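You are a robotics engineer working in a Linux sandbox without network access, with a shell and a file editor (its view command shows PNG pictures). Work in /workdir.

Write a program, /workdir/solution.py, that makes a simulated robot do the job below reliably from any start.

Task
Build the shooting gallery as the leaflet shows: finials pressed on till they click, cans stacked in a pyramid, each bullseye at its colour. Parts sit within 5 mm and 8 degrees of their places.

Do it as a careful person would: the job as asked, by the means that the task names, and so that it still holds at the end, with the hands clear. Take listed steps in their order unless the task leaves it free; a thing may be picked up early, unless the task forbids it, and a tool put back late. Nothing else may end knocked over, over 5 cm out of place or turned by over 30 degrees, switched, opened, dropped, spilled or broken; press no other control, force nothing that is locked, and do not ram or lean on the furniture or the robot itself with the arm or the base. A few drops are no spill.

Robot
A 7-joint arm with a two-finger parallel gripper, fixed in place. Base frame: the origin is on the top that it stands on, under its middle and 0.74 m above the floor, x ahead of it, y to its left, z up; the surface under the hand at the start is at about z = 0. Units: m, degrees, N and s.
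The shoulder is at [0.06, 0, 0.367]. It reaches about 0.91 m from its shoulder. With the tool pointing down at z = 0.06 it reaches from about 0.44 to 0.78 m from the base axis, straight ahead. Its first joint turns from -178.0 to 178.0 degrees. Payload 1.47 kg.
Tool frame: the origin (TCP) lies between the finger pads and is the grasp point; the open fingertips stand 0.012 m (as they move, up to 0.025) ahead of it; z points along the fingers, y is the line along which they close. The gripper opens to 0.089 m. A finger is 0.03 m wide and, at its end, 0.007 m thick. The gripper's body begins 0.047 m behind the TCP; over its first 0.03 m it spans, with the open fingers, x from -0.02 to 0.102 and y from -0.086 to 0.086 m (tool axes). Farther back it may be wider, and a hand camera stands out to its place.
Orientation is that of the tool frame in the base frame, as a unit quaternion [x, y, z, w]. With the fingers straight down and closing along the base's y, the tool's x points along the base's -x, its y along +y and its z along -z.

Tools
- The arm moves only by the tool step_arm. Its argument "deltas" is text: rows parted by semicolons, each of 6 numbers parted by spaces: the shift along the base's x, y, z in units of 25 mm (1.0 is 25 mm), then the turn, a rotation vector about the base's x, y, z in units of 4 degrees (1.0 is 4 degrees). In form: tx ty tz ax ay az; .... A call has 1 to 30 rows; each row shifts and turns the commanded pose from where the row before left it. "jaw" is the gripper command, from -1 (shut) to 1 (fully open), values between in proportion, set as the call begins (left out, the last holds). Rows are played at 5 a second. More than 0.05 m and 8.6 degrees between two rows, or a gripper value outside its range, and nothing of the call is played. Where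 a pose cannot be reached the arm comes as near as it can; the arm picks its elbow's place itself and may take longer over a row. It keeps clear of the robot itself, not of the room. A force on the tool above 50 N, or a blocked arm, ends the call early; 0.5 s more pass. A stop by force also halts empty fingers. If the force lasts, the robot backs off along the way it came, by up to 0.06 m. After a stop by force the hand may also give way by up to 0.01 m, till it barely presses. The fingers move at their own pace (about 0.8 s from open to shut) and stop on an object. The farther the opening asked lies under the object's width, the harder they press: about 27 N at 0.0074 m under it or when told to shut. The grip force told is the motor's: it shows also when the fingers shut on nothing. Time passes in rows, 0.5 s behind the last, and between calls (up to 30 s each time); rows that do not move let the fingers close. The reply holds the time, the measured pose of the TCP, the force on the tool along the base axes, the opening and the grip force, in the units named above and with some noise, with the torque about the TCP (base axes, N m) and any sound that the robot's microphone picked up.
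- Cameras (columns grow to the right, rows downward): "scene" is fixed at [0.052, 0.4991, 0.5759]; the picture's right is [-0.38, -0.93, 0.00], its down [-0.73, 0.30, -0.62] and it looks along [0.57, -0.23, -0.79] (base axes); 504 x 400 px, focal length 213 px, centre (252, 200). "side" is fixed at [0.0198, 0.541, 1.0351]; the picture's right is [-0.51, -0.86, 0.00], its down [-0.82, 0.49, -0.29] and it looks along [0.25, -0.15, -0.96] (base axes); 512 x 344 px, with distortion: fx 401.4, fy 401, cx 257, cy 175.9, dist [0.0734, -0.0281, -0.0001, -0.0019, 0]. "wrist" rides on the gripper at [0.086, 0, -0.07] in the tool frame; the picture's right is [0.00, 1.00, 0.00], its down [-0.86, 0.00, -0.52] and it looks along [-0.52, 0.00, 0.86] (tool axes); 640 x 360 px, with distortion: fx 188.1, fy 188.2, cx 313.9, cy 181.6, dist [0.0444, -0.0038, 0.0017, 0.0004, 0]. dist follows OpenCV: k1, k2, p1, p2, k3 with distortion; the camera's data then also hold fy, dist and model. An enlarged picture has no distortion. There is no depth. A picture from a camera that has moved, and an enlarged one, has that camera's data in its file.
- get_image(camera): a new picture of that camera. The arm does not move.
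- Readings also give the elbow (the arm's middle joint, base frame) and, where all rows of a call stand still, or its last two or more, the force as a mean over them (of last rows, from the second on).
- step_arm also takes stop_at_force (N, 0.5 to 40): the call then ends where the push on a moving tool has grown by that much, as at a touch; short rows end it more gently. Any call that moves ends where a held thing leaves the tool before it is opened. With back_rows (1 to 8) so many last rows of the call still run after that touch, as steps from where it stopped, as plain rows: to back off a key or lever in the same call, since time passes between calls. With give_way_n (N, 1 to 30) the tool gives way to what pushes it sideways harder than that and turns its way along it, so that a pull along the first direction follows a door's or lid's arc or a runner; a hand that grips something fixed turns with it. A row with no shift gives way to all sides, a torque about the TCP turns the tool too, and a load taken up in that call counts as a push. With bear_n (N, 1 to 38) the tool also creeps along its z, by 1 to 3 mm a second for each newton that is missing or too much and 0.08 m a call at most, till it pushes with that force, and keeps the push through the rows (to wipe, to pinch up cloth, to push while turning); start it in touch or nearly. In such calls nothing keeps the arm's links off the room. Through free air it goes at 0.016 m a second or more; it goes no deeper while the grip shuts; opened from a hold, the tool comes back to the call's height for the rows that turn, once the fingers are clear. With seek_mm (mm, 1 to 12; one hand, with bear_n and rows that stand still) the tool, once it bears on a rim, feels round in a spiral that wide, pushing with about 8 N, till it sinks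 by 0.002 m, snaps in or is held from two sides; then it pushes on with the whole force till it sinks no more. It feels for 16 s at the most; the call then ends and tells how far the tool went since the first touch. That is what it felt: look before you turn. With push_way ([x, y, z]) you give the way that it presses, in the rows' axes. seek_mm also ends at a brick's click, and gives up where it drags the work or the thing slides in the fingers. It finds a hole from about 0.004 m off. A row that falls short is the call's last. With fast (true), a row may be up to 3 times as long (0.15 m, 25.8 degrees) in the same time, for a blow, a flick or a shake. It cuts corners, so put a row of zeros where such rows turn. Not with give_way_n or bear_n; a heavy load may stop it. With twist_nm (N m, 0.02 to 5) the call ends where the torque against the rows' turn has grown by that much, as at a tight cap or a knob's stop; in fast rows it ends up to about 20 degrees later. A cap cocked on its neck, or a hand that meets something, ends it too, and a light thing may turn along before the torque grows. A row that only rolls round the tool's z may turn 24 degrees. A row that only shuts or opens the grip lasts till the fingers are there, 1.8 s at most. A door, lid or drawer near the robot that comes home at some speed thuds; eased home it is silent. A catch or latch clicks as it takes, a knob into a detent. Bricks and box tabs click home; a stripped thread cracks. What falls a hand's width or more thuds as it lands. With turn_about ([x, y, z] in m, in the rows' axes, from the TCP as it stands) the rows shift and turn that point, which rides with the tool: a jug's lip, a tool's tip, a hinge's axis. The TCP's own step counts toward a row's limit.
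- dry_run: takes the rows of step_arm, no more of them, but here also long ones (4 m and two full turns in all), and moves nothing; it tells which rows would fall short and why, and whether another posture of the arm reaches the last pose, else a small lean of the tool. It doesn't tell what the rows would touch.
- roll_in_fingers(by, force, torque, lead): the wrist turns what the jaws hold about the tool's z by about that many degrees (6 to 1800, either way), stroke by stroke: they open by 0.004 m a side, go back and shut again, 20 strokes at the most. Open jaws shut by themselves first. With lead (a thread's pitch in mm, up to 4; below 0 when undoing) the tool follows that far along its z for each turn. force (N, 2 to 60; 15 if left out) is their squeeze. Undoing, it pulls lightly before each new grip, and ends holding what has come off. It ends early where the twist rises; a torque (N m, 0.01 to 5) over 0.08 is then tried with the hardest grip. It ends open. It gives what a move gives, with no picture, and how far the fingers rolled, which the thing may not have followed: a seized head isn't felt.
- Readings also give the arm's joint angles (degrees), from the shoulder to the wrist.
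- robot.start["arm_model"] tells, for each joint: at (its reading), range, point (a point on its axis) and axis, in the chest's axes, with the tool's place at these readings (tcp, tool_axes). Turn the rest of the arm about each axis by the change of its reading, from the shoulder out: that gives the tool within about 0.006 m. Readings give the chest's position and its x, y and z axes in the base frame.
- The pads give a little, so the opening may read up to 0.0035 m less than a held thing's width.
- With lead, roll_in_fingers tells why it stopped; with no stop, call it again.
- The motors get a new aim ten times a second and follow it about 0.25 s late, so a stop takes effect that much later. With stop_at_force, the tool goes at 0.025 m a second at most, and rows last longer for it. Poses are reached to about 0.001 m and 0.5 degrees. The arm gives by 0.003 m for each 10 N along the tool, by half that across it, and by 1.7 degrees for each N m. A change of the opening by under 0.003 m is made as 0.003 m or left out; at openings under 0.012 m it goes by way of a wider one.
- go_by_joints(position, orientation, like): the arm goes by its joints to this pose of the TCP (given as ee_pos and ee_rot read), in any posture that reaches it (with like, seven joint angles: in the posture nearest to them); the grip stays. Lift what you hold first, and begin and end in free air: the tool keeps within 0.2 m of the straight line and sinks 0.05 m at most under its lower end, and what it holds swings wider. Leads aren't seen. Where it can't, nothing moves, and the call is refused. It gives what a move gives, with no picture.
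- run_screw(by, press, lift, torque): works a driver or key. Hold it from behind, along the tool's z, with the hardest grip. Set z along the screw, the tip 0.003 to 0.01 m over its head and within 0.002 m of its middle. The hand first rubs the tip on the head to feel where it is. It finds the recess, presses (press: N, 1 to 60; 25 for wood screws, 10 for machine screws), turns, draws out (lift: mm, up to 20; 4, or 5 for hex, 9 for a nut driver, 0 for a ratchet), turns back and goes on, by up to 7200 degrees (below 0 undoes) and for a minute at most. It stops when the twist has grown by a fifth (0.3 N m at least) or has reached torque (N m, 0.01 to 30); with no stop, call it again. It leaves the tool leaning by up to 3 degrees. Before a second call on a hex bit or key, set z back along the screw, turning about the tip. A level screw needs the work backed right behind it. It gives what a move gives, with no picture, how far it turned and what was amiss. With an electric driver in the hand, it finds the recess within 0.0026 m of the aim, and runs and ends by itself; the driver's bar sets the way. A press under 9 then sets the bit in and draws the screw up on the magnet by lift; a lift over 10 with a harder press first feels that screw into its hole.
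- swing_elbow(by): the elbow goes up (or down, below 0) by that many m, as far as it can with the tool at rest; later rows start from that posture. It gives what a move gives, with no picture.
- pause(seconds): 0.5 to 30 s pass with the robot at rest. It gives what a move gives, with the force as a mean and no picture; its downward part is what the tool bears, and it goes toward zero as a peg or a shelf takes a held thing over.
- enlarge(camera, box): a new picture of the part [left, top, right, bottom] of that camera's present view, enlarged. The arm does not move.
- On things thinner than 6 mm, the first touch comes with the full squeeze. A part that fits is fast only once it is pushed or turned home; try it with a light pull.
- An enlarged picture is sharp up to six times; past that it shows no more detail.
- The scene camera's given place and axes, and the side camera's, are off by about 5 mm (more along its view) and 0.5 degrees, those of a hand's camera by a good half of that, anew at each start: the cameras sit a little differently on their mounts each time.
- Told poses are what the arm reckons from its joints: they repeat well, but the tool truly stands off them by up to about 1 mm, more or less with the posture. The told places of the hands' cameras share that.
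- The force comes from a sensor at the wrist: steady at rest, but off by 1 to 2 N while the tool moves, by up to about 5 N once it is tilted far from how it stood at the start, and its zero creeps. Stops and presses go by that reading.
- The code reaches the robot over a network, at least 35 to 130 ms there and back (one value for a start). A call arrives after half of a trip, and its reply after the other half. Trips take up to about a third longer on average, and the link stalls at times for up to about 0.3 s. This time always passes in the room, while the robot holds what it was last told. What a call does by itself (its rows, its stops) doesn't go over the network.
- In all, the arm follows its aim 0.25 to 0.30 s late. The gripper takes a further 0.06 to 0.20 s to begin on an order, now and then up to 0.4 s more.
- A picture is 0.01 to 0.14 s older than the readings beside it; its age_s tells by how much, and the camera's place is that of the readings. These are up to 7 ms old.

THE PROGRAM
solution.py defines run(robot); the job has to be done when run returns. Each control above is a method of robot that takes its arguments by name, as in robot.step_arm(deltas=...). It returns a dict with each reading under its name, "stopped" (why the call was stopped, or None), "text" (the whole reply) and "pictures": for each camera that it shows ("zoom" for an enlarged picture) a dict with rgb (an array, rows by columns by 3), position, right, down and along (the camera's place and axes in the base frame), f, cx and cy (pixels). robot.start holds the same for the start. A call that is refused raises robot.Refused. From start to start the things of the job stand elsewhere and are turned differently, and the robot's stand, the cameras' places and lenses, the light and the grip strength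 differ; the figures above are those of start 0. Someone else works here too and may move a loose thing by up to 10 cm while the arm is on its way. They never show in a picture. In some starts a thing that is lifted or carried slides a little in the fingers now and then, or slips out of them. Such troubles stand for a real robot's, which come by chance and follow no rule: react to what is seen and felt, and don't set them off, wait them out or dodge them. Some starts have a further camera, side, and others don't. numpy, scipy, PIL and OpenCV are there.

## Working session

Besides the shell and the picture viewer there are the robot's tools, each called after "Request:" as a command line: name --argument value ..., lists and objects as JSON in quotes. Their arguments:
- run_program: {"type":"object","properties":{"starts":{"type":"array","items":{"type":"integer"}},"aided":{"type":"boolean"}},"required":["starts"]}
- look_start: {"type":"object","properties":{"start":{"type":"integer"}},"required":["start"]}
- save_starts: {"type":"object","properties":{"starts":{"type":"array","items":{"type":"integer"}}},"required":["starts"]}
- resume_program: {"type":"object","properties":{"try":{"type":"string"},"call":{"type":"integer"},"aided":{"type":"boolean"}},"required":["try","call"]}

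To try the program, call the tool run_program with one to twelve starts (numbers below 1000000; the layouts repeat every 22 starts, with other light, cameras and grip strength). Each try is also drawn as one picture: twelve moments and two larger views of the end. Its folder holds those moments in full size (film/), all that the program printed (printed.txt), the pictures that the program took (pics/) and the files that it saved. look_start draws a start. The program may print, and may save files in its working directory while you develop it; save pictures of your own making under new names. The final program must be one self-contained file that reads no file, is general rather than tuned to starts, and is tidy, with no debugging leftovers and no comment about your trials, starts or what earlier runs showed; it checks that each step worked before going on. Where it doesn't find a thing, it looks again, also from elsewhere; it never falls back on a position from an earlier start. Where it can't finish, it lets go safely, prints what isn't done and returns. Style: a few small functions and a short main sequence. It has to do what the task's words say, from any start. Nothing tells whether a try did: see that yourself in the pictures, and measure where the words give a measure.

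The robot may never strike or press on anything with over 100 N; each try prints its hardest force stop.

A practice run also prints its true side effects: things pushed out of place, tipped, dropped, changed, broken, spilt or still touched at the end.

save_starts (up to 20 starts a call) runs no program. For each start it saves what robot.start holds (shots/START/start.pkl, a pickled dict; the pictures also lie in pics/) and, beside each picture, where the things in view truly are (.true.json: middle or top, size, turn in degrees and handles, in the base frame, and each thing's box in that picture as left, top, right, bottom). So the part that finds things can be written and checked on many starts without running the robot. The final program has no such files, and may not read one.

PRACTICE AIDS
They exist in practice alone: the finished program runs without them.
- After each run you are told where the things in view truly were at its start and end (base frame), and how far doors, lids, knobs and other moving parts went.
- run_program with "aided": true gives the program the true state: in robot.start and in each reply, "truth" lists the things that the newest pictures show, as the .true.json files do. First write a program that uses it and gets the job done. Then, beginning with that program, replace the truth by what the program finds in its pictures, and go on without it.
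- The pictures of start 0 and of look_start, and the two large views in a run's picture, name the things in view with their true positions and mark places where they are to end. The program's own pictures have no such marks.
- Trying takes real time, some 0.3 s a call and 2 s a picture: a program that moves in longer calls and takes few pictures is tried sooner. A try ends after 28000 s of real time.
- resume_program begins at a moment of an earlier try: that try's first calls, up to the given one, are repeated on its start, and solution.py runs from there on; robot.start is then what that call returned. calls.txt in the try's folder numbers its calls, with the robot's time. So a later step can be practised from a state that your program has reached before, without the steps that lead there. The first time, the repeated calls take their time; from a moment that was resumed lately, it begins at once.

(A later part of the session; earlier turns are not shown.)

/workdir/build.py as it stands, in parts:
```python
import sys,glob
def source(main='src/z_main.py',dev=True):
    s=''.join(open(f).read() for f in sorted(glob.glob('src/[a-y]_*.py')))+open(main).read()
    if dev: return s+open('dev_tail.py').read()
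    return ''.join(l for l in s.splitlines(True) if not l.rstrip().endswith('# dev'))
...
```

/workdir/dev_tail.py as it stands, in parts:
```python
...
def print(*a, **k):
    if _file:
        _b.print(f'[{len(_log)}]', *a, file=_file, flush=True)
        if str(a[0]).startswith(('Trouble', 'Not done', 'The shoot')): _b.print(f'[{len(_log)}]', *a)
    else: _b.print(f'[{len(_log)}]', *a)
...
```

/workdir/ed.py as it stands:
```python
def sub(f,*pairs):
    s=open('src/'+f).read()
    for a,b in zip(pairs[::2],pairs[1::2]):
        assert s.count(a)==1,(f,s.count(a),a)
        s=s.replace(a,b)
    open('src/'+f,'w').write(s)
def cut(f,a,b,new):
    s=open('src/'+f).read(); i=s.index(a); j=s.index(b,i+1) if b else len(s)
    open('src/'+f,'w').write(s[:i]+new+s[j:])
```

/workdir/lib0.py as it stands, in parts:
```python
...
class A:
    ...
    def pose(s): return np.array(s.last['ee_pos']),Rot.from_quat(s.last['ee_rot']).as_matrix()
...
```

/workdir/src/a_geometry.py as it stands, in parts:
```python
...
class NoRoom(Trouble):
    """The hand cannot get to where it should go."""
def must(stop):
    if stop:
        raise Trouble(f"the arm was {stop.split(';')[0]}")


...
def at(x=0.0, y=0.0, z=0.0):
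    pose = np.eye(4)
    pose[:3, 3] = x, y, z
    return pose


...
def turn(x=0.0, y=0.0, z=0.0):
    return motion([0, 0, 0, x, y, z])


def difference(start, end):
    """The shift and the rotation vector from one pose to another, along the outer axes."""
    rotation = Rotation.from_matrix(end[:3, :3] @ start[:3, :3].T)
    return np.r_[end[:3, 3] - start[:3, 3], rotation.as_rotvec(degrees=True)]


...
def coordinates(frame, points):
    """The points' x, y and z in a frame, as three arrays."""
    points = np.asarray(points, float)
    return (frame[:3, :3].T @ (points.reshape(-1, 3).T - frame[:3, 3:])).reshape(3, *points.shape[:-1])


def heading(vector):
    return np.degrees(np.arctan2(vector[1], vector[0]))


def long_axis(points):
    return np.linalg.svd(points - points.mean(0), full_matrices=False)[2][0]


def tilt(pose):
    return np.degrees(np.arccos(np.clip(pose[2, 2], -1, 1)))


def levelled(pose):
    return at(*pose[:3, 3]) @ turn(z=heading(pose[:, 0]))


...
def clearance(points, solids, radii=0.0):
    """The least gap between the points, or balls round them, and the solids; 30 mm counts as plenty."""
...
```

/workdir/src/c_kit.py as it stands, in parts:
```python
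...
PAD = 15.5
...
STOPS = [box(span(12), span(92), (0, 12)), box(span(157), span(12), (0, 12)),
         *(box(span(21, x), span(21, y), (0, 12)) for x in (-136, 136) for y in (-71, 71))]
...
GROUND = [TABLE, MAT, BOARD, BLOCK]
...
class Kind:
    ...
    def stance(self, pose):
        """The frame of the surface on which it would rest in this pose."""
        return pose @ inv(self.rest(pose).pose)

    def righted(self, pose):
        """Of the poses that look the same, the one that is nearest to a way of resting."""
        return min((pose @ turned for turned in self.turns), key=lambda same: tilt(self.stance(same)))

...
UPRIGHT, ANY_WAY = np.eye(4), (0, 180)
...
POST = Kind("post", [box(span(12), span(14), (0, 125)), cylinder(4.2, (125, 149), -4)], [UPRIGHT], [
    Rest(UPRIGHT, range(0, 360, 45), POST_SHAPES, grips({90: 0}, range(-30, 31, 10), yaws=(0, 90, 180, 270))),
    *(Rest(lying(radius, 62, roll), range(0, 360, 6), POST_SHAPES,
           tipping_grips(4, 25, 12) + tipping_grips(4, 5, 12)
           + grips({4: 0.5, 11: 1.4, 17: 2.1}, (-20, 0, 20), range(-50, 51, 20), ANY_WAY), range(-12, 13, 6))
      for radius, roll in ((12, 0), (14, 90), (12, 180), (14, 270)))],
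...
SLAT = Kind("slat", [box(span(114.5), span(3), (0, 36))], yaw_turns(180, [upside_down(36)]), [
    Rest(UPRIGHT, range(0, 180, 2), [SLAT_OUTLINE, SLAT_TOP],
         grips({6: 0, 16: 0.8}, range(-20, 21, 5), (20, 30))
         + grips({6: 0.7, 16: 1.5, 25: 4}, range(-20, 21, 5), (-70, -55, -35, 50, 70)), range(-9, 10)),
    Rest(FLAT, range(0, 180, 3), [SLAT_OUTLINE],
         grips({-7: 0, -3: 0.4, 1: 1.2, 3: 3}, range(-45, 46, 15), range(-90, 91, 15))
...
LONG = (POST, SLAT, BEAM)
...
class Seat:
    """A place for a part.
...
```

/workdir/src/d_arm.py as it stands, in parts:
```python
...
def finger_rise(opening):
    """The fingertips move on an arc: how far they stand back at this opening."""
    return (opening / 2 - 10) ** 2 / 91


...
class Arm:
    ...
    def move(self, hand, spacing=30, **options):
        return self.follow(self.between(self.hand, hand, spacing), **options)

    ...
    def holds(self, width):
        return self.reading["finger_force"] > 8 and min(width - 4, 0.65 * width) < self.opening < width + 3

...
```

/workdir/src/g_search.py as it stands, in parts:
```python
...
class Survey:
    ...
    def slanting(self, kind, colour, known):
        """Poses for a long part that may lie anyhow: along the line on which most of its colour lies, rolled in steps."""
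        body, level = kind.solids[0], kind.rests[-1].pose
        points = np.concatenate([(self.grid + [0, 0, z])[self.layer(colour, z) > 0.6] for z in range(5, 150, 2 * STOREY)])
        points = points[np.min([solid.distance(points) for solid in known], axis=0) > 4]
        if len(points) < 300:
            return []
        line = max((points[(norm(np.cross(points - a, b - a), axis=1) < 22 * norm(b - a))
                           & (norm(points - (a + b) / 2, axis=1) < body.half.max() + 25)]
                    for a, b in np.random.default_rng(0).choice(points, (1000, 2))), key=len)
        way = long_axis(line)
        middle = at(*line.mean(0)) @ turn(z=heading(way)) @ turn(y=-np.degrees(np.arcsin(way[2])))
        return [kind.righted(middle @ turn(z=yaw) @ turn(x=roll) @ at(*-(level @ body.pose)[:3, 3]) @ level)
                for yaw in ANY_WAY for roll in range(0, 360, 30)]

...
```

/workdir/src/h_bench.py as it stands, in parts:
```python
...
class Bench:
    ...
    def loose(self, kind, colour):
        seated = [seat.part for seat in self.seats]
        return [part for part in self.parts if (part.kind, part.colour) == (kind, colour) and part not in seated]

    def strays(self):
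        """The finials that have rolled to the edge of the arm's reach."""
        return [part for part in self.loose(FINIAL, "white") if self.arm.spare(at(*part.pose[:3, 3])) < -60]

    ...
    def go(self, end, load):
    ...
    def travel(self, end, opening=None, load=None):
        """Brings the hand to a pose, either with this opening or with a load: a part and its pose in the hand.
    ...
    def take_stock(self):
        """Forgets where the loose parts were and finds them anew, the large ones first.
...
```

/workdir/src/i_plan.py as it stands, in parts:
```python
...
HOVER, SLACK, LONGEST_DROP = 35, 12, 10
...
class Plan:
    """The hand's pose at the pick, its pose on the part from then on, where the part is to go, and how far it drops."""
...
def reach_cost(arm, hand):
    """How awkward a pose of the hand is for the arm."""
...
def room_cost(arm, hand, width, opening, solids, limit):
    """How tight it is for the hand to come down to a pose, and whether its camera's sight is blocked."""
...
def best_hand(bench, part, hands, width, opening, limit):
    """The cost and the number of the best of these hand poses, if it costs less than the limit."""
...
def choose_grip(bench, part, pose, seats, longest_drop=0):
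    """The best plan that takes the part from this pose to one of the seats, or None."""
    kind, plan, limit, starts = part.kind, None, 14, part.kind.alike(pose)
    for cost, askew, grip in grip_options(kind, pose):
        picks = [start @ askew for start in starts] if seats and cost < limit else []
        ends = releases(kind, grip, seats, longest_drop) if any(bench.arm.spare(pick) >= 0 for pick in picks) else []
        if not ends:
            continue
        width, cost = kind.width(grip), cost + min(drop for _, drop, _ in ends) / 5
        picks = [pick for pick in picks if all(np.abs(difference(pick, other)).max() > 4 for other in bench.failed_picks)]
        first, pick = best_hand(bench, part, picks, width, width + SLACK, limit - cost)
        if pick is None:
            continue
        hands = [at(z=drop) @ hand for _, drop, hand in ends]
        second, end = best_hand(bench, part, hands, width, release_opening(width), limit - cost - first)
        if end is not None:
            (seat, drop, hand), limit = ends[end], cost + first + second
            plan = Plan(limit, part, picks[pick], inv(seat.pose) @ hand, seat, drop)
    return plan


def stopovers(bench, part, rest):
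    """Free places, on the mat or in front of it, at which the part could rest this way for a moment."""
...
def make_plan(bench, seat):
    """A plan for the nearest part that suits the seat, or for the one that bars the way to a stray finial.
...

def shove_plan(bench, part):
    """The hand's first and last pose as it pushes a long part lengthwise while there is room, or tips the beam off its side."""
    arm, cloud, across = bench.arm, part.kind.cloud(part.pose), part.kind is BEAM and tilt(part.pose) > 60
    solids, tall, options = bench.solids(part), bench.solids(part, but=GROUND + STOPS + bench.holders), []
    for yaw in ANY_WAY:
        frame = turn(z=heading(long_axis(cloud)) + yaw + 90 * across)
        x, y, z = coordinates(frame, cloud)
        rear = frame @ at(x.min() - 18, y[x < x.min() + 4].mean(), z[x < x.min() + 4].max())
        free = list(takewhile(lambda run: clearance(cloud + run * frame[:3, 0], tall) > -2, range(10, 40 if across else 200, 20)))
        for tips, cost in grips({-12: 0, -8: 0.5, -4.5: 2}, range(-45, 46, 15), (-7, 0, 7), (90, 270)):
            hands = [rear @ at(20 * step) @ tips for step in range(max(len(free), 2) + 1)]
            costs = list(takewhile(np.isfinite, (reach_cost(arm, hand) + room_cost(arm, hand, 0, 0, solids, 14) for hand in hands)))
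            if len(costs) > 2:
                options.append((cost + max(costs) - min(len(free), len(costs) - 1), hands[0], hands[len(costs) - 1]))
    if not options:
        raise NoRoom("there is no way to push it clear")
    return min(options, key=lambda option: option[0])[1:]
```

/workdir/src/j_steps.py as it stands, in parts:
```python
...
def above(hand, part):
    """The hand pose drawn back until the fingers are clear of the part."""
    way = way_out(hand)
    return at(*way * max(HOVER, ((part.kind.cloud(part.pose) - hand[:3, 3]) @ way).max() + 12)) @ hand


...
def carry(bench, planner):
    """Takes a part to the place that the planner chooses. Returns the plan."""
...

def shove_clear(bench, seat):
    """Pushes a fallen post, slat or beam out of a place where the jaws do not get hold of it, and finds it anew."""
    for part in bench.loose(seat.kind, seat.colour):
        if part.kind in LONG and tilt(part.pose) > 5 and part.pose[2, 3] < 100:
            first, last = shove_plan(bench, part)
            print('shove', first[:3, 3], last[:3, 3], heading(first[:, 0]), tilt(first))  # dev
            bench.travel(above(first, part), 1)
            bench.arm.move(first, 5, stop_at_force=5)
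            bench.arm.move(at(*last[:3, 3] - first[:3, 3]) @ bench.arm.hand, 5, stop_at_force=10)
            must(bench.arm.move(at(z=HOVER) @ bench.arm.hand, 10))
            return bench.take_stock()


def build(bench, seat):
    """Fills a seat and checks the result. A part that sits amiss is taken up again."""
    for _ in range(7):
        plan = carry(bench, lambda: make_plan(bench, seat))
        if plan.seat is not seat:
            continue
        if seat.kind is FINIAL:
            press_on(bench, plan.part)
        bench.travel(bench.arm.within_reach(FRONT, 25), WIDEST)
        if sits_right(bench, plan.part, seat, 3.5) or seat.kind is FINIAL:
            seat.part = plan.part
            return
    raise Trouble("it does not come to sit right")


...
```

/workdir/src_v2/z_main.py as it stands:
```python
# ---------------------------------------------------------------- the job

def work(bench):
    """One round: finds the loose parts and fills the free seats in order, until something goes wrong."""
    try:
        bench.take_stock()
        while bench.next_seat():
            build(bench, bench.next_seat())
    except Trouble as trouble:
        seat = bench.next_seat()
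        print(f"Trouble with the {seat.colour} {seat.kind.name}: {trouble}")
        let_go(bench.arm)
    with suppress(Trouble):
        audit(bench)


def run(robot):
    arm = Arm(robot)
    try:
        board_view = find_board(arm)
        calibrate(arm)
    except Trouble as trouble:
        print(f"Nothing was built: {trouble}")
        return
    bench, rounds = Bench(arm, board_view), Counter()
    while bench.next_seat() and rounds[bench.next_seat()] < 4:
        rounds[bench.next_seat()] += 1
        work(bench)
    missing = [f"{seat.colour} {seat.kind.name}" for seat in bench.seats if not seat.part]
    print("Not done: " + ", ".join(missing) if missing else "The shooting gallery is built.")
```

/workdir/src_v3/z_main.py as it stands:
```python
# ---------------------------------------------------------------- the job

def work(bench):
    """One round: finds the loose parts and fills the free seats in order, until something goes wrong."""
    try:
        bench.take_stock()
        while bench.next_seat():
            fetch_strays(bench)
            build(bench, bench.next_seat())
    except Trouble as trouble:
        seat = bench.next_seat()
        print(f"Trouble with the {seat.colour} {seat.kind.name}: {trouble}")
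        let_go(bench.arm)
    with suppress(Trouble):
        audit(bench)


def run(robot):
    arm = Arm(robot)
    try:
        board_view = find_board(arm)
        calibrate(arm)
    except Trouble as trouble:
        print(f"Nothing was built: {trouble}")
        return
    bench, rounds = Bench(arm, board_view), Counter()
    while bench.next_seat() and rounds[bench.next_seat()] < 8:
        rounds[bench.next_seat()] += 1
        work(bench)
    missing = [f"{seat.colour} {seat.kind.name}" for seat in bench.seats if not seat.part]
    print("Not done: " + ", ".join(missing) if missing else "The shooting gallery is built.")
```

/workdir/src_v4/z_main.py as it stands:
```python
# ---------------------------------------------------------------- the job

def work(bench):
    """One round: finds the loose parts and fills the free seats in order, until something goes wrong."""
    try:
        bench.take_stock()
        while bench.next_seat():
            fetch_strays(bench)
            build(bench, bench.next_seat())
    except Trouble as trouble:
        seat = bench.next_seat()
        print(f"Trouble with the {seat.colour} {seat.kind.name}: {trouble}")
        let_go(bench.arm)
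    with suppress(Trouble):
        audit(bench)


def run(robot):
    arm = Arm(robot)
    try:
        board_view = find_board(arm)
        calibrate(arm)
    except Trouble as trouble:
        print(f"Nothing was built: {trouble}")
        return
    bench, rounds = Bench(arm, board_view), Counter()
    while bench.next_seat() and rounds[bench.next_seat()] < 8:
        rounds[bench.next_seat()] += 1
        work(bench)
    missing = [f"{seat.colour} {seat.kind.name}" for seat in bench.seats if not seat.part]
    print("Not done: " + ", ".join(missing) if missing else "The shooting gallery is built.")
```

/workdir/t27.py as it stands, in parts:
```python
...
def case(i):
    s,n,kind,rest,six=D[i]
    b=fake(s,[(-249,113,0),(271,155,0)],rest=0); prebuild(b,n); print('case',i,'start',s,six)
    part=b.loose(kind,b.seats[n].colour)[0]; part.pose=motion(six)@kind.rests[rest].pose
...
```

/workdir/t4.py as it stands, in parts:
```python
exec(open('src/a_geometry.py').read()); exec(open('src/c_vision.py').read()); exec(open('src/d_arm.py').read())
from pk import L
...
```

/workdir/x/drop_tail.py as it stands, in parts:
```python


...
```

```bash
cd /workdir && cat ed.py && python3 - <<'E'
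from ed import *
sub('a_geometry.py','''def long_axis(points):
    return np.linalg.svd(points - points.mean(0), full_matrices=False)[2][0]
''','''def axis_frame(points):
    """A frame in the middle of the points, with x along their longest extent and y level."""
    way = np.linalg.svd(points - points.mean(0), full_matrices=False)[2][0]
    return at(*points.mean(0)) @ turn(z=heading(way)) @ turn(y=-np.degrees(np.arcsin(way[2])))
''')
sub('g_search.py','''        way = long_axis(line)
        middle = at(*line.mean(0)) @ turn(z=heading(way)) @ turn(y=-np.degrees(np.arcsin(way[2])))
        return [kind.righted(middle @ turn''','''        return [kind.righted(axis_frame(line) @ turn''')
sub('d_arm.py','0.65 * width','0.6 * width')
sub('h_bench.py','''    def strays(self):''','''    def untried(self, picks):
        return [pick for pick in picks if all(np.abs(difference(pick, other)).max() > 4 for other in self.failed_picks)]

    def strays(self):''')
sub('i_plan.py','''        picks = [pick for pick in picks if all(np.abs(difference(pick, other)).max() > 4 for other in bench.failed_picks)]
''','','''        width, cost = kind.width(grip), cost + min(drop for _, drop, _ in ends) / 5
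''','''        width, cost, picks = kind.width(grip), cost + min(drop for _, drop, _ in ends) / 5, bench.untried(picks)
''')
s=open('src/i_plan.py').read()
s=s[:s.index('def shove_plan')]+'''def pinch_options(cloud):
    """Yields the costs, hand poses and widths of grips across a long part, however it is rolled."""
    for yaw, shift, lean, roll in product(ANY_WAY, range(-105, 106, 15), (-25, 0, 25), range(-30, 31, 10)):
        frame = axis_frame(cloud) @ turn(z=yaw) @ at(shift) @ turn(x=roll) @ turn(y=lean)
        x, y, z = coordinates(frame, cloud)
        y, z = y[np.abs(x) < 8], z[np.abs(x) < 8]
        for bite in (10, 5, 2.5) if x.min() < -12 and x.max() > 12 else ():
            low = min(z[y < y.min() + 0.7].max(), z[y > y.max() - 0.7].max()) - bite - finger_rise(np.ptp(y))
            yield abs(shift) / 60 + abs(lean) / 40 + abs(roll) / 20 + 8 / bite, frame @ at(0, y.min() + np.ptp(y) / 2, low), np.ptp(y)


def pinch_plan(bench, part):
    """A plan that takes a long part just as it lies, and lets it topple flat at a stopover."""
    kind, cloud, limit, picks = part.kind, part.kind.cloud(part.pose), 14, []
    for cost, hand, width in sorted(pinch_options(cloud), key=lambda option: option[0]):
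        if cost < limit:
            room, number = best_hand(bench, part, bench.untried([hand]), width, width + SLACK, limit - cost)
            limit, picks = (limit, picks) if number is None else (cost + room, [hand])
    poses = [kind.stance(spot.pose) @ at(z=32) @ turn(x=roll) @ inv(axis_frame(cloud)) @ part.pose
             for spot in stopovers(bench, part, kind.rests[-1]) for roll in (-30, 30)]
    for pick in picks:
        grip = inv(part.pose) @ pick
        _, number = best_hand(bench, part, [pose @ grip for pose in poses], kind.width(grip), kind.width(grip) + SLACK, 14)
        if number is not None:
            return Plan(limit, part, pick, grip, Seat(kind, part.colour, poses[number]), 0)
    raise NoRoom("there is no way to grip it")


def shove_plan(bench, part):
    """The hand's first and last pose as it pushes a long part lengthwise, as far as there is room."""
    arm, cloud, options = bench.arm, part.kind.cloud(part.pose), []
    solids, tall = bench.solids(part), bench.solids(part, but=GROUND + STOPS + bench.holders)
    for frame in (levelled(axis_frame(cloud)) @ turn(z=yaw) for yaw in ANY_WAY):
        way, along = frame[:3, 0], coordinates(frame, cloud)[0]
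        runs = [0, *takewhile(lambda run: clearance(cloud + run * way, tall) > -2, range(20, 221, 20))]
        for yaw, lean, offset, bite in product((90, 270), range(-45, 46, 15), range(-12, 13, 4), (10, 7, 4.5)):
            tips = frame @ at(along.min() - 18, offset) @ turn(z=yaw) @ turn(y=lean)
            x, _, z = coordinates(tips, cloud[along < along.min() + 10])
            hands = [at(*run * way) @ tips @ at(z=z[np.abs(x) < PAD - 3].max(initial=-99) - bite) for run in runs]
            costs = list(takewhile(np.isfinite, (reach_cost(arm, hand) + room_cost(arm, hand, 0, 0, solids, 14) for hand in hands)))
            if len(costs) > 2:
                options.append((max(costs) - len(costs) + 20 / bite + abs(offset) / 10, hands[0], hands[len(costs) - 1]))
    if not options:
        raise NoRoom("there is no way to push it clear")
    return min(options, key=lambda option: option[0])[1:]


'''
open('src/i_plan.py','w').write(s)
cut('j_steps.py','def shove_clear','def build(','''def shove(bench, part):
    first, last = shove_plan(bench, part)
    print('shove', first[:3, 3], last[:3, 3], heading(first[:, 0]), tilt(first))  # dev
    bench.travel(above(first, part), 1)
    bench.arm.move(first, 5, stop_at_force=5)
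    bench.arm.move(at(*last[:3, 3] - first[:3, 3]) @ bench.arm.hand, 5, stop_at_force=10)
    must(bench.arm.move(at(z=HOVER) @ bench.arm.hand, 10))


def dislodge(bench, seat):
    """Takes or pushes a fallen post, slat or beam out of a place where no usual grip works, and finds it anew."""
    for part in bench.loose(seat.kind, seat.colour):
        if part.kind in LONG and tilt(part.pose) > 5:
            try:
                carry(bench, lambda: pinch_plan(bench, part))
            except NoRoom:
                shove(bench, part)
            return bench.take_stock()


''')
sub('z_main.py','shove_clear','dislodge')
E
cat > t33.py <<'E'
from t27 import *
D+=[(16,4,SLAT,0,[0,189,-10,-31,0,1]),(1,1,POST,2,[-124,112,9,45,-3,-6]),(1,1,POST,2,[-74,107,10,40,0,-3]),(12,3,SLAT,1,[-173,110,12,1,38,-169]),(12,4,SLAT,1,[1,94,9,-33,0,0]),(16,3,SLAT,1,[-204,64,9,-34,-17,48])]
for i in map(int,sys.argv[1:]):
    b,seat,part=case(i); t=time.time()
    try: pl=make_plan(b,seat); print('   usual %.1f'%pl.cost,end=' ')
    except Trouble as e: print('   no usual',end=' ')
    t=time.time()
    try:
        pl=pinch_plan(b,part); print('| pinch c%.1f'%pl.cost,pl.pick[:3,3].round(),'tilt',round(tilt(pl.pick)),'w',round(pl.width),'to',(pl.seat.pose@pl.grip)[:3,3].round(),go(b,above(pl.pick,part),pl.width+12),end=' ')
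        b.arm.hand=at(z=18)@pl.pick; print(go(b,at(z=30)@pl.seat.pose@pl.grip,pl.width,(pl.part,inv(pl.grip))),'%.0fs'%(time.time()-t))
    except Trouble as e:
        print('| no pinch %.0fs'%(time.time()-t),end=' '); t=time.time()
        try: a,z=shove_plan(b,part); print('| shove',a[:3,3].round(),z[:3,3].round(),round(heading(a[:,0])),round(tilt(a)),go(b,above(a,part),1),'%.0fs'%(time.time()-t))
        except Trouble as e: print(e,'%.0fs'%(time.time()-t))
E
(python3 t33.py 0 1 2 3 4 5 6 7 > /tmp/a.txt 2>&1 &) ; python3 t33.py 8 9 10 11 12 13 14 15; sleep 20; cat /tmp/a.txt
```

```text
def sub(f,*pairs):
    s=open('src/'+f).read()
    for a,b in zip(pairs[::2],pairs[1::2]):
        assert s.count(a)==1,(f,s.count(a),a)
        s=s.replace(a,b)
    open('src/'+f,'w').write(s)
def cut(f,a,b,new):
    s=open('src/'+f).read(); i=s.index(a); j=s.index(b,i+1) if b else len(s)
    open('src/'+f,'w').write(s[:i]+new+s[j:])
case 8 start 0 [-370, 59, -11, 0, 0, 89]
   no usual | no pinch 1s there is no way to push it clear 1s
case 9 start 12 [230, 60, 16, 69, 69, 69]
   no usual | pinch c1.5 [236.  30.  20.] tilt 0 w 12 to [ 270. -177.   24.]   0s
case 10 start 16 [0, 189, -10, -31, 0, 1]
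   no usual | no pinch 2s | shove [-133.  194.   13.] [ 87. 198.  13.] 91 15  1s
case 11 start 1 [-124, 112, 9, 45, -3, -6]
   usual 7.5 | pinch c3.2 [-163.  105.   11.] tilt 10 w 38 to [-265. -172.   14.]   route(-20/0,45,0.99,2.0) 1s
case 12 start 1 [-74, 107, 10, 40, 0, -3]
   no usual | no pinch 1s | shove [-155.  100.   29.] [ 5. 91. 29.] 87 15  4s
case 13 start 12 [-173, 110, 12, 1, 38, -169]
   usual 9.3 | pinch c5.2 [-85. 119.  14.] tilt 25 w 36 to [ 208. -176.   17.]   1s
case 14 start 12 [1, 94, 9, -33, 0, 0]
   no usual | no pinch 1s | shove [-132.   93.   16.] [68. 93. 16.] 90 15  1s
case 15 start 16 [-204, 64, 9, -34, -17, 48]
   no usual | pinch c5.5 [-148.  134.    2.] tilt 1 w 32 to [ 290. -169.   11.]   route(0/-20,255,-2.46,-2.4) 4s
case 0 start 1 [1, 94, 10, -36, 0, 0]
   no usual | no pinch 1s | shove [134.  93.  16.] [14. 93. 16.] 90 15  1s
case 1 start 6 [-55, 93, 9, -34, 0, 0]
   no usual | no pinch 1s | shove [-188.   92.   17.] [32. 92. 17.] 90 15  1s
case 2 start 7 [-304, 30, 6, -17, -17, 88]
   usual 14.0 | no pinch 1s | shove [-299.  162.   17.] [-300.   82.   17.] 179 30  2s
case 3 start 18 [0, 143, 12, -8, 1, 2]
   usual 0.2 | pinch c0.9 [ -0. 143.   4.] tilt 1 w 36 to [-220. -169.   11.]   0s
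case 4 start 18 [0, 131, 13, -8, 1, 0]
   usual 0.3 | pinch c1.5 [ -0. 130.   8.] tilt 10 w 36 to [-220. -172.   13.]   0s
case 5 start 18 [2, 101, 11, -5, 0, 0]
   no usual | no pinch 1s there is no way to push it clear 1s
case 6 start 14 [-108, 99, 6, 0, 3, -2]
   usual 2.1 | pinch c1.6 [-145.  100.   26.] tilt 3 w 26 to [-305. -177.   24.]   0s
case 7 start 3 [-112, 68, 18, 0, 0, -29]
   usual 6.0 | pinch c0.8 [-106.   64.   36.] tilt 0 w 26 to [-220. -177.   25.]   0s
```

```bash
cd /workdir && cat src/z_main.py x/drop_tail.py > x/drop.py && python3 build.py x/drop.py
```

```text
1838 lines
```

Request:
run_program --starts '[1,7,12,16,18,2,10,15]'

```text
start 1: the program ran to its end; ended at 2828 s after 1402 calls; force stops 0; side effects: none; picture: runs/025_start1/film.png
truly, at the start (base frame, m): grooved post middle [0.605, -0.373, 0.086], turned -180.0 degrees; grooved post middle [0.185, -0.373, 0.086], turned 0.0 degrees; green back slat middle [0.395, -0.36, 0.029], turned -180.0 degrees; teal back slat middle [0.73, -0.263, 0.029], turned -90.0 degrees; blue back slat middle [0.395, -0.4, 0.029], turned -180.0 degrees; red roof beam middle [0.06, -0.263, 0.017], turned -90.0 degrees; yellow bullseye middle [0.67, -0.173, 0.043], turned -180.0 degrees; red bullseye middle [0.598, -0.273, 0.043], turned -180.0 degrees; blue bullseye middle [0.67, -0.273, 0.043], turned -180.0 degrees; green bullseye middle [0.598, -0.173, 0.043], turned -180.0 degrees; orange toy can middle [0.219, -0.304, 0.025], turned 105.0 degrees; orange toy can middle [0.144, -0.311, 0.025], turned -109.0 degrees; orange toy can middle [0.192, -0.228, 0.025], turned -180.0 degrees; orange toy can middle [0.126, -0.228, 0.025], turned -180.0 degrees; orange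 toy can middle [0.192, -0.158, 0.025], turned -180.0 degrees; orange toy can middle [0.126, -0.158, 0.025], turned -180.0 degrees
truly, at the end (base frame, m): grooved post middle [0.515, -0.292, 0.089], turned 180.0 degrees; grooved post middle [0.275, -0.292, 0.089], turned 0.0 degrees; green back slat middle [0.395, -0.292, 0.047], turned 180.0 degrees; teal back slat middle [0.395, -0.292, 0.083], turned 0.0 degrees; blue back slat middle [0.397, -0.292, 0.119], turned -180.0 degrees; red roof beam middle [0.027, -0.32, 0.006], turned -89.0 degrees; yellow bullseye middle [0.67, -0.173, 0.043], turned -180.0 degrees; red bullseye middle [0.598, -0.273, 0.043], turned -180.0 degrees; blue bullseye middle [0.67, -0.27, 0.043], turned -180.0 degrees; green bullseye middle [0.598, -0.173, 0.043], turned -180.0 degrees; orange toy can middle [0.219, -0.304, 0.025], turned 105.0 degrees; orange toy can middle [0.144, -0.311, 0.025], turned -109.0 degrees; orange toy can middle [0.192, -0.228, 0.025], turned -180.0 degrees; orange toy can middle [0.126, -0.228, 0.025], turned -180.0 degrees; orange toy can middle [0.192, -0.158, 0.025], turned -180.0 degrees; orange toy can middle [0.126, -0.158, 0.025], turned -180.0 degrees
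[71] Trouble: test drop post [ 160.   89.   47.    0.   -0. -180.]
[71] Trouble with the wood post: test
[218] Trouble: test drop slat [-253.   28.  173.    0.    0.  -69.]
[218] Trouble with the teal slat: test
[325] Trouble with the teal slat: the jaws did not close on it
[425] Trouble with the teal slat: the jaws did not close on it
[715] Trouble: test drop beam [336.  79. 153.   7.  -7. -89.]
[715] Trouble with the red beam: test
[805] Trouble with the red beam: there is no way to grip it
[890] Trouble with the red beam: there is no way to grip it
[976] Trouble with the red beam: there is no way to grip it
[1061] Trouble with the red beam: there is no way to grip it
[1146] Trouble with the red beam: there is no way to grip it
[1231] Trouble with the red beam: there is no way to grip it
[1316] Trouble with the red beam: there is no way to grip it
[1401] Trouble with the red beam: there is no way to grip it
[1402] Not done: red beam, white finial, white finial, orange can, orange can, orange can, orange can, orange can, orange can, yellow bullseye, red bullseye, blue bullseye, green bullseye
calls 1402 pictures 518 real s 3376

start 7: the program ran to its end; ended at 2804 s after 1374 calls; force stops 0; side effects: none; picture: runs/025_start7/film.png
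truly, at the start (base frame, m): grooved post middle [0.655, -0.373, 0.086], turned -180.0 degrees; grooved post middle [0.235, -0.373, 0.086], turned 0.0 degrees; green back slat middle [0.445, -0.36, 0.029], turned -180.0 degrees; teal back slat middle [0.78, -0.263, 0.029], turned -90.0 degrees; blue back slat middle [0.445, -0.4, 0.029], turned -180.0 degrees; red roof beam middle [0.11, -0.263, 0.017], turned -90.0 degrees; yellow bullseye middle [0.72, -0.173, 0.043], turned -180.0 degrees; red bullseye middle [0.648, -0.273, 0.043], turned -180.0 degrees; blue bullseye middle [0.72, -0.273, 0.043], turned -180.0 degrees; green bullseye middle [0.648, -0.173, 0.043], turned -180.0 degrees; orange toy can middle [0.242, -0.298, 0.025], turned -180.0 degrees; orange toy can middle [0.188, -0.313, 0.025], turned 92.0 degrees; orange toy can middle [0.242, -0.228, 0.025], turned -180.0 degrees; orange toy can middle [0.171, -0.254, 0.025], turned -135.0 degrees; orange toy can middle [0.242, -0.158, 0.025], turned -180.0 degrees; orange toy can middle [0.176, -0.158, 0.025], turned -180.0 degrees
truly, at the end (base frame, m): grooved post middle [0.565, -0.293, 0.089], turned 180.0 degrees; grooved post middle [0.325, -0.292, 0.089], turned 0.0 degrees; green back slat middle [0.446, -0.293, 0.047], turned 180.0 degrees; teal back slat middle [0.446, -0.292, 0.083], turned 0.0 degrees; blue back slat middle [0.445, -0.292, 0.119], turned 180.0 degrees; red roof beam middle [0.625, -0.07, 0.014], turned 0.0 degrees; yellow bullseye middle [0.72, -0.173, 0.043], turned 180.0 degrees; red bullseye middle [0.648, -0.273, 0.043], turned 180.0 degrees; blue bullseye middle [0.72, -0.273, 0.043], turned 180.0 degrees; green bullseye middle [0.648, -0.173, 0.043], turned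 180.0 degrees; orange toy can middle [0.242, -0.298, 0.025], turned 180.0 degrees; orange toy can middle [0.188, -0.313, 0.025], turned 92.0 degrees; orange toy can middle [0.242, -0.228, 0.025], turned 180.0 degrees; orange toy can middle [0.171, -0.254, 0.025], turned -136.0 degrees; orange toy can middle [0.242, -0.158, 0.025], turned 180.0 degrees; orange toy can middle [0.176, -0.158, 0.025], turned 180.0 degrees
[128] Trouble: test drop slat [ -1. 122.  60.   0.   0.   0.]
[128] Trouble with the green slat: test
[230] Trouble with the green slat: it does not go in
[319] Trouble: test drop slat [-336.   27.  173.   -6.    5.  -90.]
[319] Trouble with the teal slat: test
[500] Trouble: test drop beam [ 58.  69. 183.   1.   0. -19.]
[500] Trouble with the red beam: test
[603] Trouble with the red beam: it cannot be made out in the hand
[688] Trouble with the red beam: there is no way to grip it
[832] Trouble with the red beam: there is no way to grip it
[903] Trouble with the red beam: there is no way to grip it
[1084] Trouble with the red beam: there is no way to grip it
[1155] Trouble with the red beam: there is no way to grip it
[1302] Trouble with the red beam: there is no way to grip it
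[1373] Trouble with the red beam: there is no way to grip it
[1374] Not done: red beam, white finial, white finial, orange can, orange can, orange can, orange can, orange can, orange can, yellow bullseye, red bullseye, blue bullseye, green bullseye
calls 1374 pictures 478 real s 3322

start 12: the program ran to its end; ended at 1486 s after 739 calls; force stops 0; side effects: none; picture: runs/025_start12/film.png
truly, at the start (base frame, m): grooved post middle [0.366, 0.232, 0.086], turned -45.0 degrees; grooved post middle [0.663, -0.065, 0.086], turned 135.0 degrees; green back slat middle [0.506, 0.074, 0.029], turned -45.0 degrees; teal back slat middle [0.2, 0.243, 0.029], turned 45.0 degrees; blue back slat middle [0.534, 0.103, 0.029], turned -45.0 degrees; red roof beam middle [0.674, -0.231, 0.017], turned 45.0 degrees; yellow bullseye middle [0.179, 0.136, 0.043], turned -45.0 degrees; red bullseye middle [0.301, 0.156, 0.043], turned -45.0 degrees; blue bullseye middle [0.25, 0.207, 0.043], turned -45.0 degrees; green bullseye middle [0.23, 0.086, 0.043], turned -45.0 degrees; orange toy can middle [0.605, -0.113, 0.025], turned -45.0 degrees; orange toy can middle [0.652, -0.16, 0.025], turned -45.0 degrees; orange toy can middle [0.556, -0.163, 0.025], turned -45.0 degrees; orange toy can middle [0.602, -0.209, 0.025], turned -45.0 degrees; orange toy can middle [0.506, -0.212, 0.025], turned -45.0 degrees; orange toy can middle [0.553, -0.259, 0.025], turned -45.0 degrees
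truly, at the end (base frame, m): grooved post middle [0.373, 0.111, 0.089], turned -45.0 degrees; grooved post middle [0.542, -0.058, 0.089], turned 135.0 degrees; green back slat middle [0.457, 0.027, 0.047], turned -45.0 degrees; teal back slat middle [0.458, 0.027, 0.083], turned -45.0 degrees; blue back slat middle [0.457, 0.027, 0.119], turned -45.0 degrees; red roof beam middle [0.458, 0.026, 0.145], turned -45.0 degrees; yellow bullseye middle [0.179, 0.136, 0.043], turned -45.0 degrees; red bullseye middle [0.301, 0.156, 0.043], turned -45.0 degrees; blue bullseye middle [0.25, 0.207, 0.043], turned -45.0 degrees; green bullseye middle [0.23, 0.086, 0.043], turned -45.0 degrees; orange toy can middle [0.615, -0.106, 0.025], turned -45.0 degrees; orange toy can middle [0.653, -0.162, 0.025], turned -45.0 degrees; orange toy can middle [0.556, -0.162, 0.025], turned -45.0 degrees; orange toy can middle [0.602, -0.209, 0.025], turned -45.0 degrees; orange toy can middle [0.506, -0.212, 0.025], turned -45.0 degrees; orange toy can middle [0.553, -0.259, 0.025], turned -45.0 degrees
[129] Trouble: test drop post [-211.  134.   48.   -0.    0.    0.]
[129] Trouble with the wood post: test
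[328] Trouble: test drop slat [-336.   79.  117.    0.    0.   90.]
[328] Trouble with the teal slat: test
[544] Trouble: test drop beam [228.  48. 183.   0.  -0.  58.]
[544] Trouble with the red beam: test
[739] Not done: white finial, white finial, orange can, orange can, orange can, orange can, orange can, orange can, yellow bullseye, red bullseye, blue bullseye, green bullseye
calls 739 pictures 217 real s 1913

start 16: the program ran to its end; ended at 6115 s after 2836 calls; force stops 0; side effects: none; picture: runs/025_start16/film.png
truly, at the start (base frame, m): grooved post middle [0.366, 0.232, 0.086], turned -45.0 degrees; grooved post middle [0.663, -0.065, 0.086], turned 135.0 degrees; green back slat middle [0.506, 0.074, 0.029], turned -45.0 degrees; teal back slat middle [0.2, 0.243, 0.029], turned 45.0 degrees; blue back slat middle [0.534, 0.103, 0.029], turned -45.0 degrees; red roof beam middle [0.674, -0.231, 0.017], turned 45.0 degrees; yellow bullseye middle [0.179, 0.136, 0.043], turned -45.0 degrees; red bullseye middle [0.301, 0.156, 0.043], turned -45.0 degrees; blue bullseye middle [0.25, 0.207, 0.043], turned -45.0 degrees; green bullseye middle [0.23, 0.086, 0.043], turned -45.0 degrees; orange toy can middle [0.605, -0.113, 0.025], turned -45.0 degrees; orange toy can middle [0.652, -0.16, 0.025], turned -45.0 degrees; orange toy can middle [0.556, -0.163, 0.025], turned -45.0 degrees; orange toy can middle [0.602, -0.209, 0.025], turned -45.0 degrees; orange toy can middle [0.506, -0.212, 0.025], turned -45.0 degrees; orange toy can middle [0.553, -0.259, 0.025], turned -45.0 degrees
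truly, at the end (base frame, m): grooved post middle [0.373, 0.111, 0.089], turned -44.0 degrees; grooved post middle [0.542, -0.059, 0.089], turned 135.0 degrees; green back slat middle [0.456, 0.027, 0.047], turned -45.0 degrees; teal back slat middle [0.459, 0.026, 0.083], turned 135.0 degrees; blue back slat middle [0.561, 0.128, 0.017], turned -44.0 degrees; red roof beam middle [0.674, -0.231, 0.017], turned 45.0 degrees; yellow bullseye middle [0.179, 0.136, 0.043], turned -45.0 degrees; red bullseye middle [0.301, 0.156, 0.043], turned -45.0 degrees; blue bullseye middle [0.25, 0.207, 0.043], turned -45.0 degrees; green bullseye middle [0.23, 0.086, 0.043], turned -45.0 degrees; orange toy can middle [0.605, -0.113, 0.025], turned -45.0 degrees; orange toy can middle [0.652, -0.16, 0.025], turned -45.0 degrees; orange toy can middle [0.556, -0.163, 0.025], turned -45.0 degrees; orange toy can middle [0.602, -0.209, 0.025], turned -45.0 degrees; orange toy can middle [0.506, -0.212, 0.025], turned -45.0 degrees; orange toy can middle [0.553, -0.259, 0.025], turned -45.0 degrees
[151] Trouble: test drop post [-209.  135.   27.   -0.   -0.    0.]
[151] Trouble with the wood post: test
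[313] Trouble: test drop post [180. 108.  48.  -0.   0. 180.]
[313] Trouble with the wood post: test
[454] Trouble: test drop slat [ -0. 108. 173.   0.   0.   0.]
[454] Trouble with the green slat: test
[567] Trouble with the green slat: there is no way to grip it
[676] Trouble with the green slat: there is no way to grip it
[892] Trouble with the green slat: there is no way to grip it
[1004] Trouble with the green slat: there is no way to grip it
[1103] Trouble with the green slat: there is no way to push it clear
[1197] Trouble with the green slat: there is no way to grip it
[1320] Trouble with the green slat: it slipped out of the fingers
[1471] Trouble: test drop slat [-281.   71.  173.   -0.   -0.   75.]
[1471] Trouble with the teal slat: test
[1656] Trouble: test drop slat [  0. 162. 173.  -0.   0.  -0.]
[1656] Trouble with the blue slat: test
[1764] Trouble with the blue slat: the arm was stopped in row 12: the held thing left the tool
[1913] Trouble with the blue slat: the jaws did not close on it
[2184] Trouble with the blue slat: the jaws did not close on it
[2298] Trouble with the blue slat: there is no way to grip it
[2435] Trouble with the blue slat: none was found
[2560] Trouble with the blue slat: none was found
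[2705] Trouble with the blue slat: none was found
[2835] Trouble with the blue slat: none was found
[2836] Not done: blue slat, red beam, white finial, white finial, orange can, orange can, orange can, orange can, orange can, orange can, yellow bullseye, red bullseye, blue bullseye, green bullseye
calls 2836 pictures 948 real s 5518

start 18: the program ran to its end; ended at 897 s after 464 calls; force stops 0; side effects: none; picture: runs/025_start18/film.png
truly, at the start (base frame, m): grooved post middle [0.505, -0.423, 0.086], turned -180.0 degrees; grooved post middle [0.085, -0.423, 0.086], turned 0.0 degrees; green back slat middle [0.295, -0.41, 0.029], turned 180.0 degrees; teal back slat middle [0.63, -0.313, 0.029], turned -90.0 degrees; blue back slat middle [0.295, -0.45, 0.029], turned 180.0 degrees; red roof beam middle [-0.04, -0.313, 0.017], turned -90.0 degrees; yellow bullseye middle [0.57, -0.223, 0.043], turned 180.0 degrees; red bullseye middle [0.498, -0.323, 0.043], turned 180.0 degrees; blue bullseye middle [0.57, -0.323, 0.043], turned 180.0 degrees; green bullseye middle [0.498, -0.223, 0.043], turned 180.0 degrees; orange toy can middle [0.105, -0.327, 0.025], turned -123.0 degrees; orange toy can middle [0.051, -0.334, 0.025], turned 70.0 degrees; orange toy can middle [0.078, -0.282, 0.025], turned 94.0 degrees; orange toy can middle [0.008, -0.278, 0.025], turned -111.0 degrees; orange toy can middle [0.092, -0.208, 0.025], turned 180.0 degrees; orange toy can middle [0.026, -0.208, 0.025], turned 180.0 degrees
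truly, at the end (base frame, m): grooved post middle [0.415, -0.342, 0.089], turned -180.0 degrees; grooved post middle [0.175, -0.342, 0.089], turned 0.0 degrees; green back slat middle [0.295, -0.342, 0.047], turned -180.0 degrees; teal back slat middle [0.295, -0.342, 0.083], turned 0.0 degrees; blue back slat middle [0.294, -0.342, 0.119], turned -180.0 degrees; red roof beam middle [0.295, -0.342, 0.145], turned 180.0 degrees; yellow bullseye middle [0.57, -0.223, 0.043], turned -180.0 degrees; red bullseye middle [0.498, -0.323, 0.043], turned -180.0 degrees; blue bullseye middle [0.57, -0.323, 0.043], turned -180.0 degrees; green bullseye middle [0.498, -0.223, 0.043], turned -180.0 degrees; orange toy can middle [0.109, -0.326, 0.025], turned -131.0 degrees; orange toy can middle [0.085, -0.319, 0.025], turned 96.0 degrees; orange toy can middle [0.078, -0.282, 0.025], turned 94.0 degrees; orange toy can middle [0.031, -0.266, 0.025], turned -68.0 degrees; orange toy can middle [0.092, -0.208, 0.025], turned -180.0 degrees; orange toy can middle [0.026, -0.208, 0.025], turned -180.0 degrees
[71] Trouble: test drop post [180. 108.  47.   0.   0. 180.]
[71] Trouble with the wood post: test
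[155] Trouble: test drop post [-211.  135.   48.    0.    0.    0.]
[155] Trouble with the wood post: test
[245] Trouble: test drop slat [ -2. 123.  60.   0.  -0.  -0.]
[245] Trouble with the green slat: test
[393] Trouble: test drop beam [275.  38. 182.   0.   0. -76.]
[393] Trouble with the red beam: test
[464] Not done: white finial, white finial, orange can, orange can, orange can, orange can, orange can, orange can, yellow bullseye, red bullseye, blue bullseye, green bullseye
calls 464 pictures 122 real s 1174

start 2: the program ran to its end; ended at 3413 s after 1596 calls; force stops 0; side effects: none; picture: runs/025_start2/film.png
truly, at the start (base frame, m): grooved post middle [0.505, -0.423, 0.086], turned -180.0 degrees; grooved post middle [0.085, -0.423, 0.086], turned 0.0 degrees; green back slat middle [0.295, -0.41, 0.029], turned 180.0 degrees; teal back slat middle [0.63, -0.313, 0.029], turned -90.0 degrees; blue back slat middle [0.295, -0.45, 0.029], turned 180.0 degrees; red roof beam middle [-0.04, -0.313, 0.017], turned -90.0 degrees; yellow bullseye middle [0.57, -0.223, 0.043], turned 180.0 degrees; red bullseye middle [0.498, -0.323, 0.043], turned 180.0 degrees; blue bullseye middle [0.57, -0.323, 0.043], turned 180.0 degrees; green bullseye middle [0.498, -0.223, 0.043], turned 180.0 degrees; orange toy can middle [0.143, -0.4, 0.025], turned -147.0 degrees; orange toy can middle [0.031, -0.319, 0.025], turned -101.0 degrees; orange toy can middle [0.092, -0.278, 0.025], turned 180.0 degrees; orange toy can middle [0.026, -0.278, 0.025], turned 180.0 degrees; orange toy can middle [0.092, -0.208, 0.025], turned 180.0 degrees; orange toy can middle [0.026, -0.208, 0.025], turned 180.0 degrees
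truly, at the end (base frame, m): grooved post middle [0.54, -0.121, 0.012], turned 6.0 degrees; grooved post middle [0.153, -0.343, 0.093], turned 0.0 degrees; green back slat middle [0.295, -0.41, 0.029], turned 180.0 degrees; teal back slat middle [0.63, -0.313, 0.029], turned -90.0 degrees; blue back slat middle [0.295, -0.45, 0.029], turned 180.0 degrees; red roof beam middle [-0.04, -0.313, 0.017], turned -90.0 degrees; yellow bullseye middle [0.57, -0.223, 0.043], turned 180.0 degrees; red bullseye middle [0.498, -0.323, 0.043], turned 180.0 degrees; blue bullseye middle [0.57, -0.323, 0.043], turned 180.0 degrees; green bullseye middle [0.498, -0.223, 0.043], turned 180.0 degrees; orange toy can middle [0.143, -0.4, 0.025], turned -147.0 degrees; orange toy can middle [0.031, -0.319, 0.025], turned -101.0 degrees; orange toy can middle [0.092, -0.278, 0.025], turned 180.0 degrees; orange toy can middle [0.026, -0.278, 0.025], turned 180.0 degrees; orange toy can middle [0.092, -0.208, 0.025], turned 180.0 degrees; orange toy can middle [0.026, -0.208, 0.025], turned 180.0 degrees
[72] Trouble: test drop post [120.  54.  48.   0.  -0. 180.]
[72] Trouble with the wood post: test
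[241] Trouble with the wood post: the arm was stopped in row 3: the force on the tool changed by as much as was asked
[548] Trouble with the wood post: none was found
[692] Trouble with the wood post: none was found
[990] Trouble with the wood post: it is not where it should be
[1145] Trouble with the wood post: the arm was stopped in row 4: the force on the tool changed by as much as was asked
[1446] Trouble with the wood post: it is not where it should be
[1595] Trouble with the wood post: it is not where it should be
[1596] Not done: wood post, wood post, green slat, teal slat, blue slat, red beam, white finial, white finial, orange can, orange can, orange can, orange can, orange can, orange can, yellow bullseye, red bullseye, blue bullseye, green bullseye
calls 1596 pictures 605 real s 4375

start 10: the program ran to its end; ended at 1998 s after 996 calls; force stops 0; side effects: none; picture: runs/025_start10/film.png
truly, at the start (base frame, m): grooved post middle [0.555, -0.423, 0.086], turned -180.0 degrees; grooved post middle [0.135, -0.423, 0.086], turned 0.0 degrees; green back slat middle [0.345, -0.41, 0.029], turned 180.0 degrees; teal back slat middle [0.68, -0.313, 0.029], turned -90.0 degrees; blue back slat middle [0.345, -0.45, 0.029], turned 180.0 degrees; red roof beam middle [0.01, -0.313, 0.017], turned -90.0 degrees; yellow bullseye middle [0.62, -0.223, 0.043], turned 180.0 degrees; red bullseye middle [0.548, -0.323, 0.043], turned 180.0 degrees; blue bullseye middle [0.62, -0.323, 0.043], turned 180.0 degrees; green bullseye middle [0.548, -0.223, 0.043], turned 180.0 degrees; orange toy can middle [0.143, -0.335, 0.025], turned 102.0 degrees; orange toy can middle [0.076, -0.348, 0.025], turned 180.0 degrees; orange toy can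 middle [0.142, -0.278, 0.025], turned 180.0 degrees; orange toy can middle [0.084, -0.286, 0.025], turned -131.0 degrees; orange toy can middle [0.142, -0.208, 0.025], turned 180.0 degrees; orange toy can middle [0.076, -0.208, 0.025], turned 180.0 degrees
truly, at the end (base frame, m): grooved post middle [0.465, -0.342, 0.089], turned 180.0 degrees; grooved post middle [0.225, -0.342, 0.089], turned 0.0 degrees; green back slat middle [0.345, -0.343, 0.047], turned 180.0 degrees; teal back slat middle [0.347, -0.342, 0.083], turned 0.0 degrees; blue back slat middle [0.364, -0.49, 0.016], turned 180.0 degrees; red roof beam middle [0.01, -0.313, 0.017], turned -90.0 degrees; yellow bullseye middle [0.62, -0.223, 0.043], turned -180.0 degrees; red bullseye middle [0.548, -0.323, 0.043], turned -180.0 degrees; blue bullseye middle [0.62, -0.323, 0.043], turned -180.0 degrees; green bullseye middle [0.548, -0.223, 0.043], turned -180.0 degrees; orange toy can middle [0.143, -0.335, 0.025], turned 102.0 degrees; orange toy can middle [0.076, -0.348, 0.025], turned -180.0 degrees; orange toy can middle [0.142, -0.278, 0.025], turned -180.0 degrees; orange toy can middle [0.084, -0.286, 0.025], turned -130.0 degrees; orange toy can middle [0.142, -0.208, 0.025], turned -180.0 degrees; orange toy can middle [0.076, -0.208, 0.025], turned -180.0 degrees
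[70] Trouble: test drop post [ 210.  135.   47.    0.    0. -180.]
[70] Trouble with the wood post: test
[185] Trouble: test drop slat [ -1. 122. 145.   0.  -0.  -0.]
[185] Trouble with the green slat: test
[271] Trouble: test drop slat [-335.   25.  172.    0.    0.  -90.]
[271] Trouble with the teal slat: test
[362] Trouble: test drop slat [ -0. 162.  89.   0.  -0.  -0.]
[362] Trouble with the blue slat: test
[410] Trouble with the blue slat: it is not where it should be
[459] Trouble with the blue slat: it is not where it should be
[514] Trouble with the blue slat: the jaws did not close on it
[573] Trouble with the blue slat: the arm was stopped in row 8: the held thing left the tool
[681] Trouble with the blue slat: none was found
[789] Trouble with the blue slat: none was found
[897] Trouble with the blue slat: none was found
[994] Trouble with the blue slat: the jaws did not close on it
[996] Not done: blue slat, red beam, white finial, white finial, orange can, orange can, orange can, orange can, orange can, orange can, yellow bullseye, red bullseye, blue bullseye, green bullseye
calls 996 pictures 345 real s 2576

start 15: the program ran to its end; ended at 1532 s after 795 calls; force stops 0; side effects: none; picture: runs/025_start15/film.png
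truly, at the start (base frame, m): grooved post middle [0.605, -0.373, 0.086], turned -180.0 degrees; grooved post middle [0.185, -0.373, 0.086], turned 0.0 degrees; green back slat middle [0.395, -0.36, 0.029], turned 180.0 degrees; teal back slat middle [0.73, -0.263, 0.029], turned -90.0 degrees; blue back slat middle [0.395, -0.4, 0.029], turned 180.0 degrees; red roof beam middle [0.06, -0.263, 0.017], turned -90.0 degrees; yellow bullseye middle [0.67, -0.173, 0.043], turned 180.0 degrees; red bullseye middle [0.598, -0.273, 0.043], turned 180.0 degrees; blue bullseye middle [0.67, -0.273, 0.043], turned 180.0 degrees; green bullseye middle [0.598, -0.173, 0.043], turned 180.0 degrees; orange toy can middle [0.192, -0.298, 0.025], turned 180.0 degrees; orange toy can middle [0.142, -0.305, 0.025], turned 88.0 degrees; orange toy can middle [0.192, -0.228, 0.025], turned 180.0 degrees; orange toy can middle [0.126, -0.228, 0.025], turned 180.0 degrees; orange toy can middle [0.192, -0.158, 0.025], turned 180.0 degrees; orange toy can middle [0.126, -0.158, 0.025], turned 180.0 degrees
truly, at the end (base frame, m): grooved post middle [0.515, -0.292, 0.089], turned -180.0 degrees; grooved post middle [0.275, -0.292, 0.089], turned 0.0 degrees; green back slat middle [0.395, -0.292, 0.047], turned -180.0 degrees; teal back slat middle [0.395, -0.293, 0.083], turned 0.0 degrees; blue back slat middle [0.395, -0.293, 0.119], turned -180.0 degrees; red roof beam middle [0.025, -0.319, 0.006], turned -90.0 degrees; yellow bullseye middle [0.67, -0.173, 0.043], turned -180.0 degrees; red bullseye middle [0.598, -0.273, 0.043], turned -180.0 degrees; blue bullseye middle [0.67, -0.273, 0.043], turned -180.0 degrees; green bullseye middle [0.598, -0.173, 0.043], turned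 -180.0 degrees; orange toy can middle [0.192, -0.298, 0.025], turned -180.0 degrees; orange toy can middle [0.142, -0.305, 0.025], turned 88.0 degrees; orange toy can middle [0.192, -0.228, 0.025], turned -180.0 degrees; orange toy can middle [0.126, -0.228, 0.025], turned -180.0 degrees; orange toy can middle [0.192, -0.158, 0.025], turned -180.0 degrees; orange toy can middle [0.126, -0.158, 0.025], turned -180.0 degrees
[68] Trouble: test drop post [211. 134.  28.  -0.   0. 180.]
[68] Trouble with the wood post: test
[214] Trouble: test drop slat [-61.  47. 173.   0.   0. -17.]
[214] Trouble with the teal slat: test
[370] Trouble: test drop slat [ -0. 162. 116.   0.   0.  -0.]
[370] Trouble with the blue slat: test
[456] Trouble: test drop beam [312.  75. 183.   7.  -6. -83.]
[456] Trouble with the red beam: test
[495] Trouble with the red beam: there is no way to grip it
[538] Trouble with the red beam: there is no way to grip it
[581] Trouble with the red beam: there is no way to grip it
[623] Trouble with the red beam: there is no way to grip it
[666] Trouble with the red beam: there is no way to grip it
[709] Trouble with the red beam: there is no way to grip it
[752] Trouble with the red beam: there is no way to grip it
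[794] Trouble with the red beam: there is no way to grip it
[795] Not done: red beam, white finial, white finial, orange can, orange can, orange can, orange can, orange can, orange can, yellow bullseye, red bullseye, blue bullseye, green bullseye
calls 795 pictures 254 real s 2179
```

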